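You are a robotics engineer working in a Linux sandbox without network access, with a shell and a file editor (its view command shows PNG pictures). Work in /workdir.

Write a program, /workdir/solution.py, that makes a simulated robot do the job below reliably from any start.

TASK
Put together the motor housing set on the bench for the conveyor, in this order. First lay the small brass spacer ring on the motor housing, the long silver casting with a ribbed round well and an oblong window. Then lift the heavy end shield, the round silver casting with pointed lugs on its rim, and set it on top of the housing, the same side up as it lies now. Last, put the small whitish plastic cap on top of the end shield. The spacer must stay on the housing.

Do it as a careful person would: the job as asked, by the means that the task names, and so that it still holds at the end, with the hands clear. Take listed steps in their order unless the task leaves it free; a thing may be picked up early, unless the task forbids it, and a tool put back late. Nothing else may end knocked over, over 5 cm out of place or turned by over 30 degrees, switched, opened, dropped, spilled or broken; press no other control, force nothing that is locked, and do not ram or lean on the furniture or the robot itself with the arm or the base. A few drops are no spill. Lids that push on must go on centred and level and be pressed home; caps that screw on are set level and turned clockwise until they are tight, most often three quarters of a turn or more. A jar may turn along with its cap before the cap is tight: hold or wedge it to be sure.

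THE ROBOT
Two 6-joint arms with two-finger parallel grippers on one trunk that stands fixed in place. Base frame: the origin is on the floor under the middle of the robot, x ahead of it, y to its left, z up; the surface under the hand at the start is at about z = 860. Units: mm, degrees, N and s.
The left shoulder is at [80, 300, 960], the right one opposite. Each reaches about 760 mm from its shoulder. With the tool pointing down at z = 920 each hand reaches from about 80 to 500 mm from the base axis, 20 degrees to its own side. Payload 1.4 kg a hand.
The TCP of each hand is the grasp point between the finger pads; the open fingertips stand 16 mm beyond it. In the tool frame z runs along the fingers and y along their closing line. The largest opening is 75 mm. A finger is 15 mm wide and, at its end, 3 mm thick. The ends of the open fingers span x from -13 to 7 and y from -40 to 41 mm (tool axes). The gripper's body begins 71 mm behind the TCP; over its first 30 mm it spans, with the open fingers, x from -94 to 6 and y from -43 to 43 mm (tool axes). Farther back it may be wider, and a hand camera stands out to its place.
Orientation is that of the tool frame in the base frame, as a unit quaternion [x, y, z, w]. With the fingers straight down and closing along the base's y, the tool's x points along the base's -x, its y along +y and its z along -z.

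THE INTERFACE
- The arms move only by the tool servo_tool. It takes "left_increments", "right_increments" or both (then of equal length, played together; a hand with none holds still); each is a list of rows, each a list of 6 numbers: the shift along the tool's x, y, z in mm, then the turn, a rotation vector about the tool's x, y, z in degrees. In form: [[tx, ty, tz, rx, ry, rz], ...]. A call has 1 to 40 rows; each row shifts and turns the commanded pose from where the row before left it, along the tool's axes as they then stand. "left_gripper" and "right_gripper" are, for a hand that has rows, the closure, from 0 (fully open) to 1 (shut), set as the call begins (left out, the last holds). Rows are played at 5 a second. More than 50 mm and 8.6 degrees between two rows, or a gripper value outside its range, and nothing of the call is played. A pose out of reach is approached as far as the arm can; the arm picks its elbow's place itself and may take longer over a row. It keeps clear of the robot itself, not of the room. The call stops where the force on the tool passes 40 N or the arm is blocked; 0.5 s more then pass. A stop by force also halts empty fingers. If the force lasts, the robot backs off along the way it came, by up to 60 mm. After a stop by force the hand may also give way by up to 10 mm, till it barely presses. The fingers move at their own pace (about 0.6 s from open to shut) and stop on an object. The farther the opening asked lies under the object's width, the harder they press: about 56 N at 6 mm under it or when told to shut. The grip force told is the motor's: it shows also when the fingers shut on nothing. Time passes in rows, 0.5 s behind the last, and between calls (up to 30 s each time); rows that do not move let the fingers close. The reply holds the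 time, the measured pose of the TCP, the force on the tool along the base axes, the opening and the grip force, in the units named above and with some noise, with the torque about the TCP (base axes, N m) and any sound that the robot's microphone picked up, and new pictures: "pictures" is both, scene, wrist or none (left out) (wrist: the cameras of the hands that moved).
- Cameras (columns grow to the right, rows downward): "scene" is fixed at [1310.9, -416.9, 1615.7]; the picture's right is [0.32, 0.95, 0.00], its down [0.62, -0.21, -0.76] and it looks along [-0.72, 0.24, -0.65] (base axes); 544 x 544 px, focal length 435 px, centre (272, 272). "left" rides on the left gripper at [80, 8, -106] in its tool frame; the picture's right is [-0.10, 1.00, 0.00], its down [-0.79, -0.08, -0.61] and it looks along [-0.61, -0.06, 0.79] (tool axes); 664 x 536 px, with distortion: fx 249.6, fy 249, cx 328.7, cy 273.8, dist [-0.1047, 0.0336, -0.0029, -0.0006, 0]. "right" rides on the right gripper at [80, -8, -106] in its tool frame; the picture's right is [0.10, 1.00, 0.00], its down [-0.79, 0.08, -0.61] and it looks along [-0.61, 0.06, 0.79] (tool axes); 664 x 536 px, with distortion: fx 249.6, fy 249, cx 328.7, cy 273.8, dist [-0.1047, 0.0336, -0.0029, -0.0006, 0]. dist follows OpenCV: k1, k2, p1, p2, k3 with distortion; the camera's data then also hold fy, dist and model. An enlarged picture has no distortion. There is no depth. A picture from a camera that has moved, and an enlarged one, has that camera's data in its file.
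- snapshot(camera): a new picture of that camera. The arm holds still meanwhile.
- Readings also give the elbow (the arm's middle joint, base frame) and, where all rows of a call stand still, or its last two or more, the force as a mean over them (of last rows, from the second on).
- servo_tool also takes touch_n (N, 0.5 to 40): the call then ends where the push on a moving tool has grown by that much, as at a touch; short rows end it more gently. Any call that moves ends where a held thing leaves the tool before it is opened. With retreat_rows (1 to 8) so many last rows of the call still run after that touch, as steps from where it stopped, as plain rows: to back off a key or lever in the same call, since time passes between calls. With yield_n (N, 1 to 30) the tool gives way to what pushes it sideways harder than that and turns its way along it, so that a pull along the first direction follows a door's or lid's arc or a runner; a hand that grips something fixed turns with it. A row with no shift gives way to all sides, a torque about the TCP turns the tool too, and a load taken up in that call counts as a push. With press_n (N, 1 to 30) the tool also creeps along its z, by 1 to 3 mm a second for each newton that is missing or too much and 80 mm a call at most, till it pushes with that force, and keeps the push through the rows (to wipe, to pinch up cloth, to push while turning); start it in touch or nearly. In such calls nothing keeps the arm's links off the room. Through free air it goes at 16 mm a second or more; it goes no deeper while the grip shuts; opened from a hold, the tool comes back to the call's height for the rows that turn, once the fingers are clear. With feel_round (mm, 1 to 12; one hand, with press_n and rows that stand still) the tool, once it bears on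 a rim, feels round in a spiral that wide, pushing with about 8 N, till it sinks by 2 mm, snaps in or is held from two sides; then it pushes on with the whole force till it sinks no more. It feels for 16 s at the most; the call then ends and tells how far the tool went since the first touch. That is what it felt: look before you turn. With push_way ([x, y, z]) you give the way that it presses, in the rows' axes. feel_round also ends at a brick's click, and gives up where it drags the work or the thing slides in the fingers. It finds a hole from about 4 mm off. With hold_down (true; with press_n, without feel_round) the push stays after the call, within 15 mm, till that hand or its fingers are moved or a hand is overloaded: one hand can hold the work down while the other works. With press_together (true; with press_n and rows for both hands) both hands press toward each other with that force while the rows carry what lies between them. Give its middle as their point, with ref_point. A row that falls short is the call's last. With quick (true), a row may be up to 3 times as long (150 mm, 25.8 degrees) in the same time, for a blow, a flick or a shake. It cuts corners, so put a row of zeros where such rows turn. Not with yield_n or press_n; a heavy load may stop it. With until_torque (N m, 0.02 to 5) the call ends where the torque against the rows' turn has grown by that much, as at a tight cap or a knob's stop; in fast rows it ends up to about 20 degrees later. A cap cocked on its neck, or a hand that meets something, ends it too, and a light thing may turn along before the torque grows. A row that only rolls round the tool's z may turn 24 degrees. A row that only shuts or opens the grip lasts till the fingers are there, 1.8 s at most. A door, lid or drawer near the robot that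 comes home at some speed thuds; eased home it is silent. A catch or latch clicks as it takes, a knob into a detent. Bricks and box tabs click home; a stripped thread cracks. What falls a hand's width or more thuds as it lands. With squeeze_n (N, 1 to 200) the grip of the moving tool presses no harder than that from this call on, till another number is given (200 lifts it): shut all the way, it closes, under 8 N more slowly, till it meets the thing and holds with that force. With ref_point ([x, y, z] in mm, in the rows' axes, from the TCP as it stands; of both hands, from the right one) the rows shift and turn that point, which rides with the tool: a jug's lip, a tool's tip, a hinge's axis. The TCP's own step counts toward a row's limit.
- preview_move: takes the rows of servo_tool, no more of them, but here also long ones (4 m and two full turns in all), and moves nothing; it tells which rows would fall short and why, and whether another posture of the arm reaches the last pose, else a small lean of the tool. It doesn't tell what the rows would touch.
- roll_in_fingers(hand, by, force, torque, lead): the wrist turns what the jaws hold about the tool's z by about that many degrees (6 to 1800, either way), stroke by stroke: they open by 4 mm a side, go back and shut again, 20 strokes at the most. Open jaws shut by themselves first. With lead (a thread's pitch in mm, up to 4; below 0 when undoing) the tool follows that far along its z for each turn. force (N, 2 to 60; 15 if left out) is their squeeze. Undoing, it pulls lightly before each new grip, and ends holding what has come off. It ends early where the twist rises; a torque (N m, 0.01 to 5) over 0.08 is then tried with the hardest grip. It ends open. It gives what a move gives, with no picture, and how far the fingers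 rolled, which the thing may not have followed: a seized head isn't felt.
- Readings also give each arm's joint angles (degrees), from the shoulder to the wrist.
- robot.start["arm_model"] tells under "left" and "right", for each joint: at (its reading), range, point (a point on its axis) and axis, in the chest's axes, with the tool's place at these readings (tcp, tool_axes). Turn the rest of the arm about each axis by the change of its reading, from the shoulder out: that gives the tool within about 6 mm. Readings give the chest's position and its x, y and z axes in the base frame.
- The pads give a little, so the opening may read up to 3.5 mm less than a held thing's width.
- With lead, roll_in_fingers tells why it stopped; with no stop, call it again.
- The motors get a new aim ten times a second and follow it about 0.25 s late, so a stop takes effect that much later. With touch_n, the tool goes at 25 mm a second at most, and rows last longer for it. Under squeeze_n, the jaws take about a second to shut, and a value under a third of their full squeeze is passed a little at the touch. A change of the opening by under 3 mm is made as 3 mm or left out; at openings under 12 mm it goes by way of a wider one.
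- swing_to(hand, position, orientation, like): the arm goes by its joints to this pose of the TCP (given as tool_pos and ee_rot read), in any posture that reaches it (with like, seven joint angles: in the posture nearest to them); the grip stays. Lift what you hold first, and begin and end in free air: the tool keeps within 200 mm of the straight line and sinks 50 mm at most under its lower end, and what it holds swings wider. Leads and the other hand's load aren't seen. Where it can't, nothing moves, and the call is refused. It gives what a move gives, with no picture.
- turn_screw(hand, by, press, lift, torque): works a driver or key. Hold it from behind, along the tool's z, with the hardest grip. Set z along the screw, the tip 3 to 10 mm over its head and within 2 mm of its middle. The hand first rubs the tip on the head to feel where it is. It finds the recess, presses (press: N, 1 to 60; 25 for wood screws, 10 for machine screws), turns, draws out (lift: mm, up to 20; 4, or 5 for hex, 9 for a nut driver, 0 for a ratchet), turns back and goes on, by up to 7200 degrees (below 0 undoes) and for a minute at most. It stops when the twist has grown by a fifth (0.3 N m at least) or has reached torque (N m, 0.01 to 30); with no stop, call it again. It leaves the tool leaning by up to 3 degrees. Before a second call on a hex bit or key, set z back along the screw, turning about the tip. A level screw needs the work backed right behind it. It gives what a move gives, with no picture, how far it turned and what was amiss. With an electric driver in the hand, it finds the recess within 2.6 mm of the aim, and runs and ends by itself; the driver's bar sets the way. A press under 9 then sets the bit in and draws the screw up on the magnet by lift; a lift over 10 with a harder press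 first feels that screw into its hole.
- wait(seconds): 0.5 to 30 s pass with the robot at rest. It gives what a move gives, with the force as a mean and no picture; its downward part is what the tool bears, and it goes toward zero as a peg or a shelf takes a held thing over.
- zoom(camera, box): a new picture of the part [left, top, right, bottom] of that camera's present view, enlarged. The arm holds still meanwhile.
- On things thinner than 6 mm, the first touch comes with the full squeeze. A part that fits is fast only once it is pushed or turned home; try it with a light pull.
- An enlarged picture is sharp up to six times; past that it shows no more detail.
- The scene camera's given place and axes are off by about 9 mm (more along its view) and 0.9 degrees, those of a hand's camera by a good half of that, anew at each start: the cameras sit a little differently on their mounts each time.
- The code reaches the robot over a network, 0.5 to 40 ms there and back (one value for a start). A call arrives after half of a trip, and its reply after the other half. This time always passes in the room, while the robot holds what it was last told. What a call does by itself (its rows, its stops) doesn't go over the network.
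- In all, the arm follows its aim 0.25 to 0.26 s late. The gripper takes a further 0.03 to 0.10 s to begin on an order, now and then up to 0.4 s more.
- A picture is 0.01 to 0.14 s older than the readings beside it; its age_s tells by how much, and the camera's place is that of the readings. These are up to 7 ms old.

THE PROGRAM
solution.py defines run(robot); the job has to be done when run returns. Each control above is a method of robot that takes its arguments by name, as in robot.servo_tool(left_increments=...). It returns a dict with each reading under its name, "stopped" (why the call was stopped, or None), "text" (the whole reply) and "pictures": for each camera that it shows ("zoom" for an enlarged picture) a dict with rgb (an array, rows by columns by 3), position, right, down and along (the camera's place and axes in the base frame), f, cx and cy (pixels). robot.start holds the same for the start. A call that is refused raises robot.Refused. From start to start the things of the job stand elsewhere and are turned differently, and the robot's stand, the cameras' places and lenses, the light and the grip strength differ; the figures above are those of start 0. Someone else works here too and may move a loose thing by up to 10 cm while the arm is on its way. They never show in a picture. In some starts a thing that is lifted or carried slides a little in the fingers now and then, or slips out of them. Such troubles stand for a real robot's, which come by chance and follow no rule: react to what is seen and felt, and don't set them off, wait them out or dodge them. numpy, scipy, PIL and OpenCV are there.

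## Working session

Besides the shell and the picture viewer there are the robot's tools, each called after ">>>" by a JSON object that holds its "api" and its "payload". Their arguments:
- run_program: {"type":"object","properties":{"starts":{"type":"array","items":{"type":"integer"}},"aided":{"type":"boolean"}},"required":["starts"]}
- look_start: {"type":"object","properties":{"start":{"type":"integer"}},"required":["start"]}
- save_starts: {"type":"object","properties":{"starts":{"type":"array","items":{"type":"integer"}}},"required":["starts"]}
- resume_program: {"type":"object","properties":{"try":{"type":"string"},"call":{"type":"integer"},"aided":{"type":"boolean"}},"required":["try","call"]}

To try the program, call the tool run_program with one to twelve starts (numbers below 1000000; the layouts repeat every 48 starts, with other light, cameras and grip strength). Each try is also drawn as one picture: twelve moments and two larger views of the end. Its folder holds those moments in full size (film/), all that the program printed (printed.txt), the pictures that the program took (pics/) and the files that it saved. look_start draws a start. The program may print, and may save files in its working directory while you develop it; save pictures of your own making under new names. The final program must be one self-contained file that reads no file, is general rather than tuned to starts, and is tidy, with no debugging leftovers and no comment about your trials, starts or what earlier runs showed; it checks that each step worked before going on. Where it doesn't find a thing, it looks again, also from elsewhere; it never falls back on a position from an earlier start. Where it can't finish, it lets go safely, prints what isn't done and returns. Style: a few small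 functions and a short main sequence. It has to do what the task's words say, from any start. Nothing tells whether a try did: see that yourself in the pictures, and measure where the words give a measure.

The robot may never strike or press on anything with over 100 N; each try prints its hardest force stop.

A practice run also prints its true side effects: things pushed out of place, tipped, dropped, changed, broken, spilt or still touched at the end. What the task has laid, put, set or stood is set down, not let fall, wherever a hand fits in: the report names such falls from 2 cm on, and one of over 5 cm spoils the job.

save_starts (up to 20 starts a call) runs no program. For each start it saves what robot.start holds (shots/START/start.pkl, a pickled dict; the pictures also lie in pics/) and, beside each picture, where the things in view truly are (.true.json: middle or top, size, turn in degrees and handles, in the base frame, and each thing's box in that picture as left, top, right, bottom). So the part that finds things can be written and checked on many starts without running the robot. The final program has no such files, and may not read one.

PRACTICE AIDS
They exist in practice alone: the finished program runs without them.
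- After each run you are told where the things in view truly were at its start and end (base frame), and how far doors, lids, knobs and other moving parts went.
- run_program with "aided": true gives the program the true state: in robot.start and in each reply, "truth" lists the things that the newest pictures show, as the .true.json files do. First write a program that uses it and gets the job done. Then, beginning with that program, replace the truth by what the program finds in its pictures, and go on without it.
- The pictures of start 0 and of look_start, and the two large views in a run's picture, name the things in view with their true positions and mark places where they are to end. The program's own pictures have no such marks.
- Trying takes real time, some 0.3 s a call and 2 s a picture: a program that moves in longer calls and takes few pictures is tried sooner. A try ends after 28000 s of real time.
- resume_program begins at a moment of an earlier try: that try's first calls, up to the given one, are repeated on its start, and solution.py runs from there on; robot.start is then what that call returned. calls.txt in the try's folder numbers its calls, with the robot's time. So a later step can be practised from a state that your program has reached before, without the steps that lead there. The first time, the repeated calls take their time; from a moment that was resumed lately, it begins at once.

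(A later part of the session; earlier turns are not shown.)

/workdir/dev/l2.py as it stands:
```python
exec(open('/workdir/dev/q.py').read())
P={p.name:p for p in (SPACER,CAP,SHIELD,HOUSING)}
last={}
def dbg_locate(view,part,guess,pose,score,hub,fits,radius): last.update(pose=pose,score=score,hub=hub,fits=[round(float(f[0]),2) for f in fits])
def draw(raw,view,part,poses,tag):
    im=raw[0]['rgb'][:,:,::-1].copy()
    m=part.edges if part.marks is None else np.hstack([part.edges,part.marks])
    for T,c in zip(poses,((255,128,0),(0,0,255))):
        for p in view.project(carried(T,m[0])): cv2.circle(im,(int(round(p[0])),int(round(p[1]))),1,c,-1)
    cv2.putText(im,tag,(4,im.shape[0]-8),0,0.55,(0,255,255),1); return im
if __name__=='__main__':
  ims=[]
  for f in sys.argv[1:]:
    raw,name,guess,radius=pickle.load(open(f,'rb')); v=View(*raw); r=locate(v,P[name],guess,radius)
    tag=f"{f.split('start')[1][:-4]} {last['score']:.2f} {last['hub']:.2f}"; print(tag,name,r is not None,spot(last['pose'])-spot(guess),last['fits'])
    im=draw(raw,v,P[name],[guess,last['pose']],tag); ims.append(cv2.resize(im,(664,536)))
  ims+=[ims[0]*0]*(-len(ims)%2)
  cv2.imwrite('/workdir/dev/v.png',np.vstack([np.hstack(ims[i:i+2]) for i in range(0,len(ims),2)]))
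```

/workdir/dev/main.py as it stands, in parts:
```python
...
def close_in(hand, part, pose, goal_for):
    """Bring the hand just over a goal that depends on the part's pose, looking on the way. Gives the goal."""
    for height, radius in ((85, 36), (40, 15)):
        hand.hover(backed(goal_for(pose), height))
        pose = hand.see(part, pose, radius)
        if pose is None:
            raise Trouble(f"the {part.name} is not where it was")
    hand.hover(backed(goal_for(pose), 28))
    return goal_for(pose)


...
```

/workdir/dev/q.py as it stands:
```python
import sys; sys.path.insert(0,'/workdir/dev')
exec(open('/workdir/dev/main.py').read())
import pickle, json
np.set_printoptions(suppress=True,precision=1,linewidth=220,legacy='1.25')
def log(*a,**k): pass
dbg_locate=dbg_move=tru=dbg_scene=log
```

View /workdir/dev/v.png

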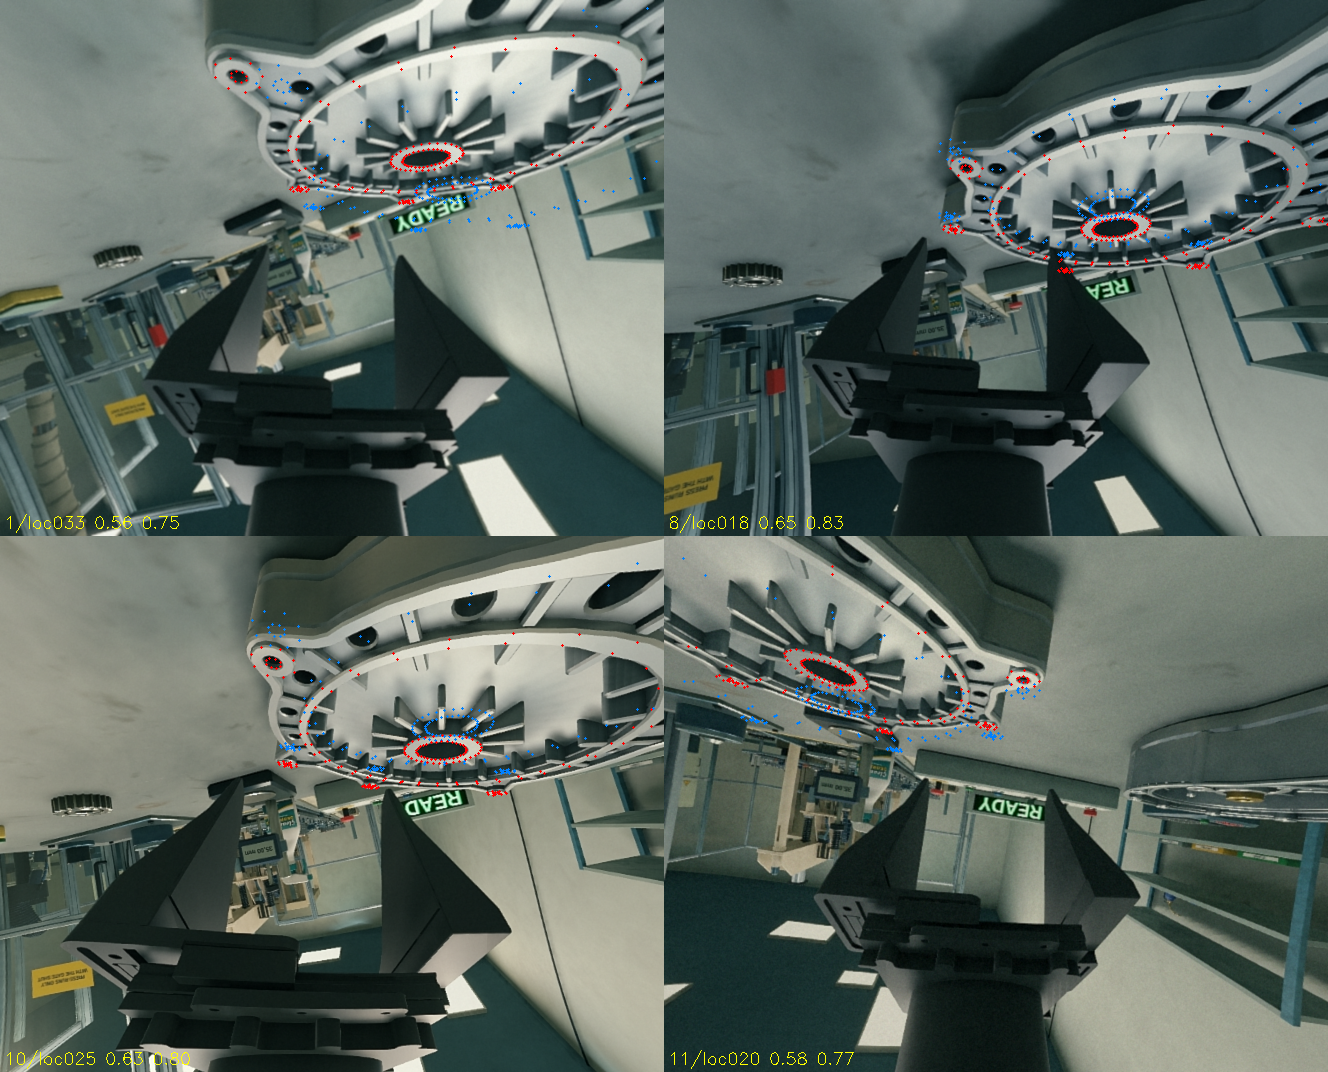

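```bash
cd /workdir; sed -i 's/for height, radius in ((85, 36), (40, 15)):/for height, radius in ((85, 48), (40, 15)):/' dev/main.py; cut -c1-230 runs/035_start5/log.txt | head -120; ls runs/035_start5 runs/035_start5/film
```

```text
  t=2.2 l  goal [ 314.3  299.9 1005. ] err [-0.3  1.7 -0.7] rot [0. 0. 0.] ff [0. 0. 0.] lag 5 dq [-0.3 -0.5 -0.7  0.5  0.  -0.2] F [3.0, -0.5, -0.3] w 75.0 g 0.1 
  t=4.0 l  goal [ 295.1  300.  1166.8] err [-4.3  1.6  2.8] rot [-0.4 -0.7  0.1] ff [0. 0. 0.] lag 5 dq [-0.8  0.3 -0.5 -0.5  0.6 -0.6] F [-1.6, 2.1, -6.6] w 75.0 g 0.2 
  t=6.1 r  goal [ 209.7 -377.7 1004.1] err [-0.2  1.1 -0.4] rot [-0.1 -0.1 -0.3] ff [0. 0. 0.] lag 4 dq [-0.5 -0.4 -0.7  0.5  0.1 -0.8] F [-0.9, 0.5, -2.7] w 75.0 g 0.0 
  t=8.0 r  goal [ 295.1 -300.  1166.8] err [-1.8 -2.9  1.7] rot [-0.4 -0.3  0.1] ff [0. 0. 0.] lag 5 dq [ 0.9 -0.3 -0.3 -0.5 -0.5  1.1] F [0.9, -2.1, 0.9] w 75.0 g 0.1 
 LOC 1 housing from [1216. -427. 1623.] at [ 523.4 -153.1  959.9] d [  53.4 -153.1   40.9] lean 1.11 yaw 1.21 score 0.75 hub 0.89 [0.84, 0.18, 0.21, 0.15, 0.18, 0.84, 0.23]
  t=11.1 r  goal [ 311.6 -202.  1107.4] err [ 1.   2.2 -1.3] rot [-0.3  0.5 -0.3] ff [0. 0. 0.] lag 4 dq [ 0.1  0.1  1.  -0.7  0.1  0.1] F [-2.8, -0.3, -2.6] w 75.0 g 0.1 
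mount right [-0.4 -2.3  1. ] 0.77
 LOC 2 housing from [ 205. -252. 1163.] at [ 531.6 -130.8  934.2] d [51.   5.4 15.2] lean 1.26 yaw 3.75 score 0.64 hub 0.77 [0.8, 0.28, 0.25, 0.19, 0.8, 0.8, 0.8]
  t=16.1 r  goal [ 295.1 -300.  1166.8] err [-2.6  3.8  1.1] rot [-0.  -0.5  0.7] ff [0. 0. 0.] lag 4 dq [-1.2 -0.1 -0.4  0.2  0.7 -0.4] F [0.8, 0.1, 2.4] w 75.0 g 0.1 
 LOC 3 housing from [1216. -427. 1623.] at [ 521.2 -152.2  957.9] d [ 40.6 -16.   38.9] lean 1.26 yaw 1.25 score 0.73 hub 0.9 [0.87, 0.2, 0.16, 0.18, 0.17, 0.87, 0.87]
correction [ 10.4  21.4 -38.9]
 LOC 4 end shield from [1227. -406. 1585.] at [ 513.7 -522.2  904.6] d [  43.7 -122.2   -3.4] lean 1.22 yaw 92.05 score 0.73 hub 0.8 [0.76, 0.31, 0.23, 0.21, 0.24, 0.76, 0.31]
 LOC 5 housing from [1227. -406. 1585.] at [ 531.8 -130.9  919.2] d [ 0.1 -0.1  0.2] lean 1.25 yaw 1.24 score 0.74 hub 0.92 [0.88, 0.14, 0.07, 0.09, 0.15, 0.88, 0.19]
 LOC 6 spacer from [1227. -406. 1585.] at [355.8 205.9 855.5] d [-44.2 -64.1 -16.5] lean 1.37 yaw -0.0 score 0.61 hub 0.61 [0.61, 0.16, 0.18, 0.18]
OFF spacer [-155.9  322.8  -47. ]
   TRUTH [('spacer', [376.0, 184.0, 866.0], -168.0, 0), ('cap', [614.0, 157.0, 870.0], -51.0, 0), ('shield', [516.0, -539.0, 884.0], 92.0, 0), ('housing', [489.0, -145.0, 899.0], 1.0, 0)]
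PLAN spacer 14.78 right 36 0.0 0.0 [375.6 192.  860. ] [ 531.5 -130.8  919. ]
  t=24.9 r  goal [ 315.3   97.9 1028.1] err [ 2.5 -1.  -5.5] rot [-0.3  0.4  0.2] ff [0. 0. 0.] lag 4 dq [ 0.1  0.4 -0.8 -0.1  0.1  0.2] F [-1.1, -0.4, -0.5] w 75.0 g 0.0 
  t=26.4 r  goal [339.8 136.2 963.1] err [3.8 0.3 1.9] rot [ 0.1 -0.1 -0.7] ff [0. 0. 0.] lag 4 dq [ 0.2  0.1  0.6 -0.8 -0.   0.2] F [3.7, 5.0, 2.0] w 75.0 g 0.1 
  t=27.1 r  goal [339.8 136.2 963.1] err [ 0.6 -0.7 -2.7] rot [-0.1  0.1 -0.1] ff [0. 0. 0.] lag 7 dq [ 0.2 -1.   0.4 -0.2  0.3 -0.3] F [4.6, 7.7, 2.6] w 75.0 g 0.1 
  t=27.8 r  goal [339.8 136.2 963.1] err [-0.1 -1.8 -1.8] rot [-0.2  0.2 -0.1] ff [0. 0. 0.] lag 11 dq [ 0.3 -0.8 -0.6  0.3  0.2 -0.2] F [2.4, 2.3, -1.7] w 75.0 g 0.0 
  t=28.5 r  goal [339.8 136.2 963.1] err [-1.1 -0.9 -2.2] rot [-0.2  0.2  0.1] ff [0. 0. 0.] lag 8 dq [ 0.2 -0.4 -0.9  0.5  0.  -0.2] F [-0.9, -2.2, -1.6] w 75.0 g 0.0 
 LOC 7 spacer from [ 279.   24. 1001.] at [372.8 195.  885.1] d [-2.8  3.  13.1] lean 2.54 yaw -0.01 score 0.57 hub 0.57 [0.57, 0.27]
  t=31.9 r  goal [354.  165.8 931.2] err [0.5 0.2 2. ] rot [-0.  -0.2  0.2] ff [0. 0. 0.] lag 4 dq [ 0.2  0.4 -0.2 -0.6 -0.3  0.6] F [-3.8, -9.0, -2.0] w 75.0 g 0.1 
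  t=32.6 r  goal [354.  165.8 931.2] err [ 0.1  0.6 -2.2] rot [ 0.1 -0.2 -0. ] ff [0. 0. 0.] lag 3 dq [ 0.1  0.3 -0.1  0.3 -0.1  0.4] F [1.2, 3.2, 1.4] w 75.0 g 0.2 
  t=33.3 r  goal [354.  165.8 931.2] err [-0.6  0.3  1.2] rot [-0.2  0.2  0.1] ff [0. 0. 0.] lag 1 dq [ 0.   0.1  0.1 -0.2  0.1  0.4] F [-5.9, -10.6, -3.1] w 75.0 g 0.0 
 LOC 8 spacer from [294.  54. 972.] at [375.1 196.3 883.1] d [ 2.3  1.3 -2. ] lean 2.76 yaw -0.05 score 0.56 hub 0.56 [0.56, 0.38, 0.12, 0.16, 0.23]
  t=36.2 r  goal [360.9 174.2 917.1] err [ 0.8 -0.2  0.8] rot [ 0.1  0.1 -0.3] ff [0. 0. 0.] lag 3 dq [-0.1  0.2  0.  -0.7  0.   0. ] F [-4.0, -5.0, -0.1] w 75.0 g 0.0 
  t=38.5 r grip goal [362.4 174.5 918.4] err [0. 0. 0.] rot [0. 0. 0.] ff [0. 0. 0.] lag 2 dq [-0.   0.1  0.3 -0.7  0.1 -0.1] F [-2.9, -2.9, -0.8] w 62.0 g 0.1 
  t=40.4 r  goal [371.5 190.6 883.1] err [-0.9 -0.3  3.5] rot [ 0.2 -0.2  0.2] ff [0. 0. 0.] lag 5 dq [-0.   0.8 -0.5 -0.6  0.1 -0.1] F [-4.4, -6.9, -0.4] w 62.0 g 0.0 
  t=43.6 r grip goal [372.2 193.1 887.5] err [0. 0. 0.] rot [0. 0. 0.] ff [0. 0. 0.] lag 5 dq [-0.   0.5 -0.  -0.2  0.  -0.1] F [-3.3, -4.2, 0.8] w 35.2 g 26.1 
  t=45.1 r  goal [360.1 173.  919.1] err [-1.6 -1.7 -6.6] rot [-0.5  0.4  0.2] ff [0. 0. 0.] lag 12 dq [-0.  -1.2 -0.3  0.5 -0.1  0. ] F [6.0, 8.0, 1.0] w 35.2 g 25.5 
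  t=47.4 r  goal [332.2 130.  988. ] err [-0.6 -3.4 -1.4] rot [-0.4  0.2 -0.1] ff [0. 0. 0.] lag 0 dq [0. 0. 0. 0. 0. 0.] F [-3.2, -4.4, -2.1] w 4.1 g 0.0 STOP stopped in row 5 (right hand): the held thing left the tool; the comma
PRINT Trying again: the part did not stay in the hand.
  t=49.5 r  goal [331.6 126.6 986.6] err [-1.4 -0.6  0.2] rot [-0.1  0.2  0.1] ff [0. 0. 0.] lag 4 dq [-0.  -0.9  0.7 -0.2 -0.2 -0.1] F [2.1, 2.2, -0.5] w 0.0 g 29.6 
  t=52.4 r grip goal [329.8 124.9 985.8] err [0. 0. 0.] rot [0. 0. 0.] ff [0. 0. 0.] lag 5 dq [-0.1 -0.5 -0.1  0.3  0.  -0. ] F [0.2, -1.0, -1.8] w 75.0 g 0.1 
  t=54.3 r  goal [ 312.9   98.3 1030.8] err [-0.6 -0.2 -0.4] rot [-0.  -0.   0.1] ff [0. 0. 0.] lag 9 dq [-0.  -0.9 -0.4  0.2 -0.1  0. ] F [-1.3, -4.1, -5.3] w 75.0 g 0.2 
  t=55.3 r  goal [ 301.2   80.6 1060. ] err [-0.6 -0.9  1.4] rot [ 0.2 -0.2 -0. ] ff [0. 0. 0.] lag 7 dq [ 0.  -0.5 -0.6  0.3 -0.1 -0.1] F [0.5, -0.7, -2.8] w 75.0 g 0.0 
  t=60.4 r  goal [ 295.1 -300.  1166.8] err [-2.1 -0.2  0.8] rot [ 0.2 -1.   0.2] ff [0. 0. 0.] lag 4 dq [ 0.2  0.2 -1.   0.8 -0.2  0.1] F [1.6, -0.7, -0.3] w 75.0 g 0.1 
 LOC 9 housing from [1227. -406. 1585.] at [ 531.6 -130.9  919.1] d [ 0.1 -0.   0.1] lean 1.25 yaw 1.22 score 0.73 hub 0.92 [0.88, 0.15, 0.14, 0.14, 0.17, 0.88, 0.15]
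 LOC 10 spacer from [1227. -406. 1585.] at [375.6 192.  872. ] d [0. 0. 0.] lean 1.37 yaw -0.0 score 0 hub -0.01 []
 LOC 11 spacer from [1227. -406. 1585.] at [400. 270. 872.] d [0. 0. 0.] lean 0.0 yaw 0.0 score 0 hub -0.0 []
 LOC 12 spacer from [1227. -406. 1585.] at [650. 270. 872.] d [0. 0. 0.] lean 0.0 yaw 0.0 score 0 hub 0.01 []
 LOC 13 spacer from [1227. -406. 1585.] at [400.  20. 872.] d [0. 0. 0.] lean 0.0 yaw 0.0 score 0 hub -0.26 []
 LOC 14 spacer from [1227. -406. 1585.] at [287.3 677.5 821.9] d [-112.7  157.5  -50.1] lean 16.38 yaw -0.46 score 0.2 hub 0.2 [0.2, 0.19, 0.19, 0.16]
 LOC 15 spacer from [1227. -406. 1585.] at [650.  20. 872.] d [0. 0. 0.] lean 0.0 yaw 0.0 score 0 hub -0.0 []
 LOC 16 spacer from [1227. -406. 1585.] at [650. 520. 872.] d [0. 0. 0.] lean 0.0 yaw 0.0 score 0 hub 0.0 []
 LOC 17 spacer from [1227. -406. 1585.] at [ 400. -230.  872.] d [0. 0. 0.] lean 0.0 yaw 0.0 score 0 hub -0.06 []
 LOC 18 spacer from [1227. -406. 1585.] at [ 650. -230.  872.] d [0. 0. 0.] lean 0.0 yaw 0.0 score 0 hub 0.08 []
 LOC 19 spacer from [1227. -406. 1585.] at [ 400. -480.  872.] d [0. 0. 0.] lean 0.0 yaw 0.0 score 0 hub -0.02 []
 LOC 20 spacer from [1227. -406. 1585.] at [ 650. -480.  872.] d [0. 0. 0.] lean 0.0 yaw 0.0 score 0 hub -0.15 []
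  t=66.5 l  goal [ 276.4  226.  1107.4] err [ 1.6 -1.2 -3.1] rot [0.6 0.8 0.3] ff [0. 0. 0.] lag 3 dq [-0.3  0.3  0.4 -0.6  0.2  0.1] F [2.3, 1.9, 3.4] w 75.0 g 0.1 
mount left [ 2.2 -5.3 -4.8] 0.9
 LOC 21 spacer from [ 162.  266. 1166.] at [375.6 192.  872. ] d [0. 0. 0.] lean 1.37 yaw -0.0 score 0 hub -0.01 []
  t=71.2 l  goal [ 295.1  300.  1166.8] err [-2.3  1.9  2.3] rot [ 0.  -0.7 -0.5] ff [0. 0. 0.] lag 5 dq [-0.9  0.1 -0.5 -0.5  0.7 -0.7] F [-1.5, -2.3, -4.5] w 75.0 g 0.0 
  t=72.3 l  goal [ 287.8  279.9 1107.4] err [ 0.7  0.3 -3.4] rot [ 0.4  0.7 -0.2] ff [0. 0. 0.] lag 4 dq [-0.8  0.7 -0.1 -0.   0.7 -1. ] F [1.9, 1.8, 4.2] w 75.0 g 0.1 
 LOC 22 spacer from [ 166.  293. 1164.] at [400. 270. 872.] d [0. 0. 0.] lean 0.0 yaw 0.0 score 0 hub 0.0 []
  t=75.9 l  goal [ 295.1  300.  1166.8] err [-4.2 -2.2  5. ] rot [-0.5 -0.5 -0. ] ff [0. 0. 0.] lag 3 dq [-0.2 -0.   0.4 -0.8  0.3 -0.4] F [-1.8, 1.9, -6.1] w 75.0 g 0.1 
  t=78.2 l  goal [ 468.9  279.2 1107.4] err [ 0.9  1.  -5.1] rot [0.4 0.4 0. ] ff [0. 0. 0.] lag 6 dq [-0.7  1.1 -1.3  0.5  0.3 -0.2] F [-7.2, 0.5, -6.0] w 75.0 g 0.0 
 LOC 23 spacer from [ 346.  288. 1163.] at [650. 270. 872.] d [0. 0. 0.] lean 0.0 yaw 0.0 score 0 hub 0.0 []
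  t=83.0 l  goal [ 295.1  300.  1166.8] err [-1.2  0.6  2.6] rot [-0.1 -0.4 -0.5] ff [0. 0. 0.] lag 3 dq [-0.8  0.   0.5 -0.8  0.8 -1.1] F [0.7, -0.5, 4.6] w 75.0 g 0.1 
  t=87.1 l  goal [ 260.   135.3 1107.4] err [-2.6 -2.   2.2] rot [ 0.2 -0.3  0.1] ff [0. 0. 0.] lag 2 dq [ 0.1 -0.  -0.1 -0.4  0.2 -0.1] F [1.9, -1.1, 0.4] w 75.0 g 0.2 
 LOC 24 spacer from [ 163.  214. 1169.] at [400.  20. 872.] d [0. 0. 0.] lean 0.0 yaw 0.0 score 0 hub -0.01 []
  t=93.8 l  goal [ 295.1  300.  1166.8] err [-1.5  3.4  0. ] rot [-0.1  0.   0.1] ff [0. 0. 0.] lag 4 dq [-1.3  0.2 -0.3 -0.4  0.9 -0.9] F [-0.5, -1.5, -1.2] w 75.0 g 0.2 
  t=97.7 l  goal [ 252.   424.2 1107.4] err [0.9 4.4 0.6] rot [ 0.6 -0.1  0.5] ff [0. 0. 0.] lag 4 dq [-1.2 -0.2 -0.1  0.2  0.7 -1.2] F [1.4, 1.0, 1.1] w 75.0 g 0.1 
 LOC 25 spacer from [ 148.  361. 1167.] at [400. 520. 872.] d [0. 0. 0.] lean 0.0 yaw 0.0 score 0 hub -0.0 []
  t=104.0 l  goal [ 295.1  300.  1166.8] err [-4.4 -3.  -1.6] rot [-0.6  0.1 -0.5] ff [0. 0. 0.] lag 6 dq [-1.1  0.8 -1.  -0.2  0.8 -0.9] F [0.1, 0.3, -1.4] w 75.0 g 0.0 
  t=109.0 l  goal [ 438.2  120.5 1107.4] err [-0.7 -7.  -7.3] rot [ 0.7  0.2 -0.2] ff [0. 0. 0.] lag 4 dq [ 0.   1.7 -2.6  1.3  0.2  0.1] F [-7.3, 4.9, -8.2] w 75.0 g 0.0 
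 LOC 26 spacer from [ 327.  169. 1161.] at [650.  20. 872.] d [0. 0. 0.] lean 0.0 yaw 0.0 score 0 hub 0.01 []
  t=116.2 l  goal [ 295.1  300.  1166.8] err [-0.7 -0.3  4.9] rot [-0.1  0.  -0. ] ff [0. 0. 0.] lag 2 dq [-0.1 -0.2  0.1 -0.5  0.1 -0.1] F [-0.8, 2.5, -3.9] w 75.0 g 0.2 
  t=118.8 l  goal [ 452.3  446.3 1107.4] err [-0.2  2.  -5.1] rot [0.1 0.7 0. ] ff [0. 0. 0.] lag 4 dq [-0.2  1.2 -1.7  0.4  0.  -0.3] F [-6.6, -3.3, -6.6] w 75.0 g 0.1 
 LOC 27 spacer from [ 336.  407. 1163.] at [650. 520. 872.] d [0. 0. 0.] lean 0.0 yaw 0.0 score 0 hub 0.08 []
  t=123.6 l  goal [ 295.1  300.  1166.8] err [-0.6 -2.5  4.3] rot [-0.6 -0.1 -0.2] ff [0. 0. 0.] lag 3 dq [-0.4 -0.5  1.  -1.3  0.4 -0.3] F [2.8, 0.6, 5.4] w 75.0 g 0.0 
  t=124.8 r  goal [ 284.  -253.9 1107.4] err [0.9 0.8 0.7] rot [-0.   0.2 -0.2] ff [0. 0. 0.] lag 6 dq [ 0.2  0.5  0.7  0.2 -0.4  0.1] F [2.9, -0.9, 3.7] w 75.0 g 0.1 
 LOC 28 spacer from [ 170. -287. 1164.] at [ 369.9 -229.2  892.8] d [-30.1   0.8  20.8] lean 13.94 yaw 0.61 score 0.6 hub 0.6 [0.6, 0.58]
  t=128.2 r  goal [ 295.1 -300.  1166.8] err [-1.4 -1.5  0.6] rot [-0.  -0.2  0.1] ff [0. 0. 0.] lag 4 dq [ 0.4 -0.2 -0.5 -0.3 -0.5  0.3] F [1.3, 1.4, 0.9] w 75.0 g 0.0 
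OFF spacer [-161.6  -98.4  -47. ]
   TRUTH [('cap', [614.0, 157.0, 870.0], -51.0, 0), ('shield', [516.0, -539.0, 884.0], 92.0, 0), ('housing', [489.0, -145.0, 899.0], 1.0, 0)]
  t=132.9 r  goal [ 293.1  -49.4 1107.4] err [-1.   3.  -3.2] rot [-0.4 -0.1 -0. ] ff [0. 0. 0.] lag 1 dq [-0.1  0.6 -0.9  0.8 -0.   0.1] F [-2.7, -4.2, -4.2] w 75.0 g 0.0 
  t=138.7 r  goal [ 295.1 -300.  1166.8] err [-0.7  1.9  4.1] rot [ 0.  -0.4  0.3] ff [0. 0. 0.] lag 4 dq [-0.7 -0.7  0.4  0.1  0.5 -0.5] F [2.0, 0.1, 3.4] w 75.0 g 0.1 
stopover 341.65 [420. 120. 860.] direct 355.02
PLAN spacer 328.85 left 44 -30.0 0.0 [ 369.9 -229.2  860. ] [420. 120. 860.]
  t=145.1 l  goal [ 369.2 -115.1 1027.4] err [-2.6 -1.  -0.8] rot [-0.  -0.2  0.4] ff [0. 0. 0.] lag 7 dq [-0.   1.7 -1.9  0.2 -0.4  0.6] F [-6.2, 6.4, -4.8] w 75.0 g 0.0 
  t=146.6 l  goal [ 369.5 -160.6  962.4] err [-1.5  3.9  5.3] rot [ 0.2  0.3 -0.1] ff [0. 0. 0.] lag 0 dq [0. 0. 0. 0. 0. 0.] F [0.4, 0.6, -0.6] w 75.0 g 0.0 STOP stopped in row 4 (left hand): the force on the tool passed its limi
PRINT Trying again: the arm was stopped on its way.
  t=148.3 l  goal [ 367.7  -92.1 1060. ] err [ 4.1 -1.3 -4.2] rot [ 0.4 -0.1 -0.2] ff [0. 0. 0.] lag 10 dq [ 0.  -1.1 -0.1  0.  -0.2 -0.1] F [-0.6, 0.8, -3.2] w 75.0 g 0.2 
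  t=153.5 l  goal [ 295.1  300.  1166.8] err [-1.9  3.5  0.4] rot [ 0.4 -0.2  0.3] ff [0. 0. 0.] lag 5 dq [-0.6  0.7 -1.6  0.5  0.5 -0.8] F [-1.6, 0.8, -5.2] w 75.0 g 0.1 
 LOC 29 housing from [1227. -406. 1585.] at [ 531.3 -130.8  918.9] d [-0.2  0.1 -0.1] lean 1.27 yaw 1.23 score 0.73 hub 0.92 [0.88, 0.15, 0.15, 0.15, 0.12, 0.88, 0.17]
 LOC 30 spacer from [1227. -406. 1585.] at [ 369.9 -229.2  872. ] d [0. 0. 0.] lean 13.94 yaw 0.61 score 0 hub 0.03 []
 LOC 31 spacer from [1227. -406. 1585.] at [400. 270. 872.] d [0. 0. 0.] lean 0.0 yaw 0.0 score 0 hub 0.0 []
 LOC 32 spacer from [1227. -406. 1585.] at [650. 270. 872.] d [0. 0. 0.] lean 0.0 yaw 0.0 score 0 hub -0.01 []
 LOC 33 spacer from [1227. -406. 1585.] at [400.  20. 872.] d [0. 0. 0.] lean 0.0 yaw 0.0 score 0 hub -0.25 []
 LOC 34 spacer from [1227. -406. 1585.] at [358.9 633.1 870. ] d [-41.1 113.1  -2. ] lean 23.46 yaw 2.21 score 0.22 hub 0.22 [0.19, 0.18, 0.22, 0.19]
 LOC 35 spacer from [1227. -406. 1585.] at [650.  20. 872.] d [0. 0. 0.] lean 0.0 yaw 0.0 score 0 hub -0.01 []
 LOC 36 spacer from [1227. -406. 1585.] at [650. 520. 872.] d [0. 0. 0.] lean 0.0 yaw 0.0 score 0 hub 0.0 []
 LOC 37 spacer from [1227. -406. 1585.] at [ 400. -230.  872.] d [0. 0. 0.] lean 0.0 yaw 0.0 score 0 hub -0.05 []
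 LOC 38 spacer from [1227. -406. 1585.] at [ 650. -230.  872.] d [0. 0. 0.] lean 0.0 yaw 0.0 score 0 hub 0.07 []
 LOC 39 spacer from [1227. -406. 1585.] at [ 400. -480.  872.] d [0. 0. 0.] lean 0.0 yaw 0.0 score 0 hub -0.02 []
 LOC 40 spacer from [1227. -406. 1585.] at [ 650. -480.  872.] d [0. 0. 0.] lean 0.0 yaw 0.0 score 0 hub -0.17 []
  t=159.6 r  goal [ 282.9 -249.1 1107.4] err [ 4.   0.8 -3.3] rot [-0.   0.6  0.2] ff [0. 0. 0.] lag 3 dq [ 0.1 -0.4  0.7 -0.   0.1 -0.1] F [2.1, 0.0, 3.9] w 75.0 g 0.0 
 LOC 41 spacer from [ 173. -285. 1162.] at [ 351.8 -235.3  917.7] d [-18.1  -6.1  45.7] lean 19.47 yaw 1.55 score 0.57 hub 0.57 [0.57, 0.47]
  t=162.9 r  goal [ 295.1 -300.  1166.8] err [-3.5  0.1 -1.7] rot [-0.2 -0.2 -0.4] ff [0. 0. 0.] lag 7 dq [-0.9 -0.1 -1.3  0.9  0.4 -0.3] F [1.1, 0.0, 1.5] w 75.0 g 0.1 
OFF spacer [-179.7 -104.5  -47. ]
   TRUTH [('cap', [614.0, 157.0, 870.0], -51.0, 0), ('shield', [516.0, -539.0, 884.0], 92.0, 0), ('housing', [489.0, -145.0, 899.0], 1.0, 0)]
  t=167.6 r  goal [ 293.1  -49.4 1107.4] err [ 1.7  1.8 -0.5] rot [0.2 0.4 0.7] ff [0. 0. 0.] lag 2 dq [ 0.   0.1 -0.2  0.7 -0.2  0.1] F [-2.7, -5.0, -5.7] w 75.0 g 0.0 
  t=173.4 r  goal [ 295.1 -300.  1166.8] err [0.1 1.2 3.8] rot [-0.  -0.3 -0.9] ff [0. 0. 0.] lag 7 dq [-1.4 -1.2  0.7  0.2  0.7 -0.9] F [0.6, -1.0, 1.9] w 75.0 g 0.0 
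stopover 319.86 [420. 150. 860.] direct 316.96
PLAN spacer 316.96 right 36 60.0 0.0 [ 351.8 -235.3  860. ] [ 531.5 -130.8  919. ]
  t=179.4 r  goal [ 318.2 -341.9 1028.1] err [-1.1  2.  -3.7] rot [ 0.3  0.1 -0.5] ff [0. 0. 0.] lag 4 dq [-1.1  0.7 -0.4  1.6  0.6 -1.7] F [3.0, -0.2, 2.8] w 75.0 g 0.0 
  t=180.7 r  goal [ 331.9 -298.5  963.1] err [0.1 0.6 5.2] rot [ 0.  -0.9  0.2] ff [0. 0. 0.] lag 5 dq [-0.7  0.   0.5 -0.  -0.1 -0.6] F [3.3, -2.2, 2.1] w 75.0 g 0.0 
  t=181.4 r  goal [ 331.9 -298.5  963.1] err [-0.8  1.5 -1.6] rot [ 0.2  0.6 -0. ] ff [0. 0. 0.] lag 6 dq [-0.9  0.6  0.3  0.  -0.1 -1.1] F [-1.9, 1.1, 0.4] w 75.0 g 0.1 
  t=182.1 r  goal [ 331.9 -298.5  963.1] err [ 0.8 -0.5  0. ] rot [-0.1 -0.5 -0. ] ff [0. 0. 0.] lag 5 dq [-1.  -0.3  0.   0.5 -0.1 -1.3] F [3.4, -0.7, 1.9] w 75.0 g 0.0 
 LOC 42 spacer from [ 303. -422. 1002.] at [ 351.8 -235.3  872. ] d [0. 0. 0.] lean 19.47 yaw 1.55 score 0 hub -0.03 []
PRINT Trying again: the spacer is not where it was.
  t=185.7 r  goal [ 312.2 -363.8 1060. ] err [  6.5  22.  -38. ] rot [ 0.2  0.4 -0.3] ff [0. 0. 0.] lag 7 dq [-1.2  0.9 -1.9  2.1 -0.1 -1.7] F [-1.9, 2.2, -2.2] w 75.0 g 0.1  ODD row 4 (row 4: joint 4 at its end (1 is at the shoul
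  t=190.2 r  goal [ 295.1 -300.  1166.8] err [-0.5  0.3 -5.2] rot [-0.7  0.3  0.2] ff [0. 0. 0.] lag 10 dq [-1.4  0.3 -2.3  1.1  0.7 -0.7] F [-0.9, -1.1, -5.2] w 75.0 g 0.1 
 LOC 43 housing from [1227. -406. 1585.] at [ 531.3 -130.8  918.8] d [-0.2  0.1 -0.2] lean 1.28 yaw 1.25 score 0.74 hub 0.92 [0.88, 0.11, 0.13, 0.17, 0.14, 0.88, 0.14]
 LOC 44 spacer from [1227. -406. 1585.] at [ 351.8 -235.3  872. ] d [0. 0. 0.] lean 19.47 yaw 1.55 score 0 hub -0.01 []
 LOC 45 spacer from [1227. -406. 1585.] at [400. 270. 872.] d [0. 0. 0.] lean 0.0 yaw 0.0 score 0 hub -0.0 []
 LOC 46 spacer from [1227. -406. 1585.] at [650. 270. 872.] d [0. 0. 0.] lean 0.0 yaw 0.0 score 0 hub -0.0 []
runs/035_start5:
calls.txt
film
film.png
loc010.pkl
loc011.pkl
loc012.pkl
loc013.pkl
loc014.pkl
loc015.pkl
loc016.pkl
loc017.pkl
loc018.pkl
loc019.pkl
loc020.pkl
loc021.pkl
loc022.pkl
loc023.pkl
loc024.pkl
loc025.pkl
loc026.pkl
loc027.pkl
loc030.pkl
loc031.pkl
loc032.pkl
loc033.pkl
loc034.pkl
loc035.pkl
loc036.pkl
loc037.pkl
loc038.pkl
loc039.pkl
loc040.pkl
loc042.pkl
loc044.pkl
loc045.pkl
loc046.pkl
loc047.pkl
loc048.pkl
loc049.pkl
loc050.pkl
loc051.pkl
loc052.pkl
loc053.pkl
loc054.pkl
loc056.pkl
loc058.pkl
loc059.pkl
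loc060.pkl
loc061.pkl
loc062.pkl
loc063.pkl
loc064.pkl
loc065.pkl
loc066.pkl
loc067.pkl
loc068.pkl
loc069.pkl
loc070.pkl
loc071.pkl
loc072.pkl
loc073.pkl
loc074.pkl
loc075.pkl
loc077.pkl
loc079.pkl
loc080.pkl
loc081.pkl
loc082.pkl
loc083.pkl
loc084.pkl
loc085.pkl
loc086.pkl
loc087.pkl
loc088.pkl
loc089.pkl
loc091.pkl
loc093.pkl
loc094.pkl
loc095.pkl
loc096.pkl
loc097.pkl
loc098.pkl
loc099.pkl
loc100.pkl
loc101.pkl
loc102.pkl
loc103.pkl
loc105.pkl
log.txt
pics
printed.txt
solution.py

runs/035_start5/film:
00_0s.png
01_20s.png
02_44s.png
03_67s.png
04_94s.png
05_124s.png
06_155s.png
07_193s.png
08_235s.png
09_291s.png
10_348s.png
11_396s.png
```

```bash
cd /workdir; ls runs/035_start5/pics/*.png | sed -n 1,60p | xargs -n1 basename | tr '\n' ' '; python3 dev/l2.py runs/035_start5/loc013.pkl runs/035_start5/loc017.pkl runs/035_start5/loc021.pkl runs/035_start5/loc024.pkl
```

```text
000_left.png 000_right.png 000_scene.png 006_zoom.png 010_zoom.png 012_right.png 014_zoom.png 015_zoom.png 017_zoom.png 018_zoom.png 019_scene.png 027_right.png 030_zoom.png 035_right.png 037_zoom.png 054_zoom.png 055_zoom.png 056_zoom.png 057_zoom.png 058_zoom.png 059_zoom.png 060_zoom.png 061_zoom.png 062_zoom.png 063_zoom.png 064_zoom.png 065_zoom.png 069_zoom.png 071_left.png 073_zoom.png 078_left.png 080_zoom.png 085_left.png 087_zoom.png 092_left.png 094_zoom.png 099_left.png 102_zoom.png 107_left.png 109_zoom.png 114_left.png 116_zoom.png 121_right.png 123_zoom.png 125_scene.png 128_right.png 136_zoom.png 137_zoom.png 139_zoom.png 140_zoom.png 141_zoom.png 142_zoom.png 143_zoom.png 144_zoom.png 145_zoom.png 146_zoom.png 147_zoom.png 148_zoom.png 151_right.png 153_zoom.png 5/loc013 0.00 -0.26 spacer False [0. 0. 0.] []
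5/loc017 0.00 -0.06 spacer False [0. 0. 0.] []
5/loc021 0.00 -0.01 spacer False [0. 0. 0.] []
5/loc024 0.00 -0.01 spacer False [0. 0. 0.] []
```

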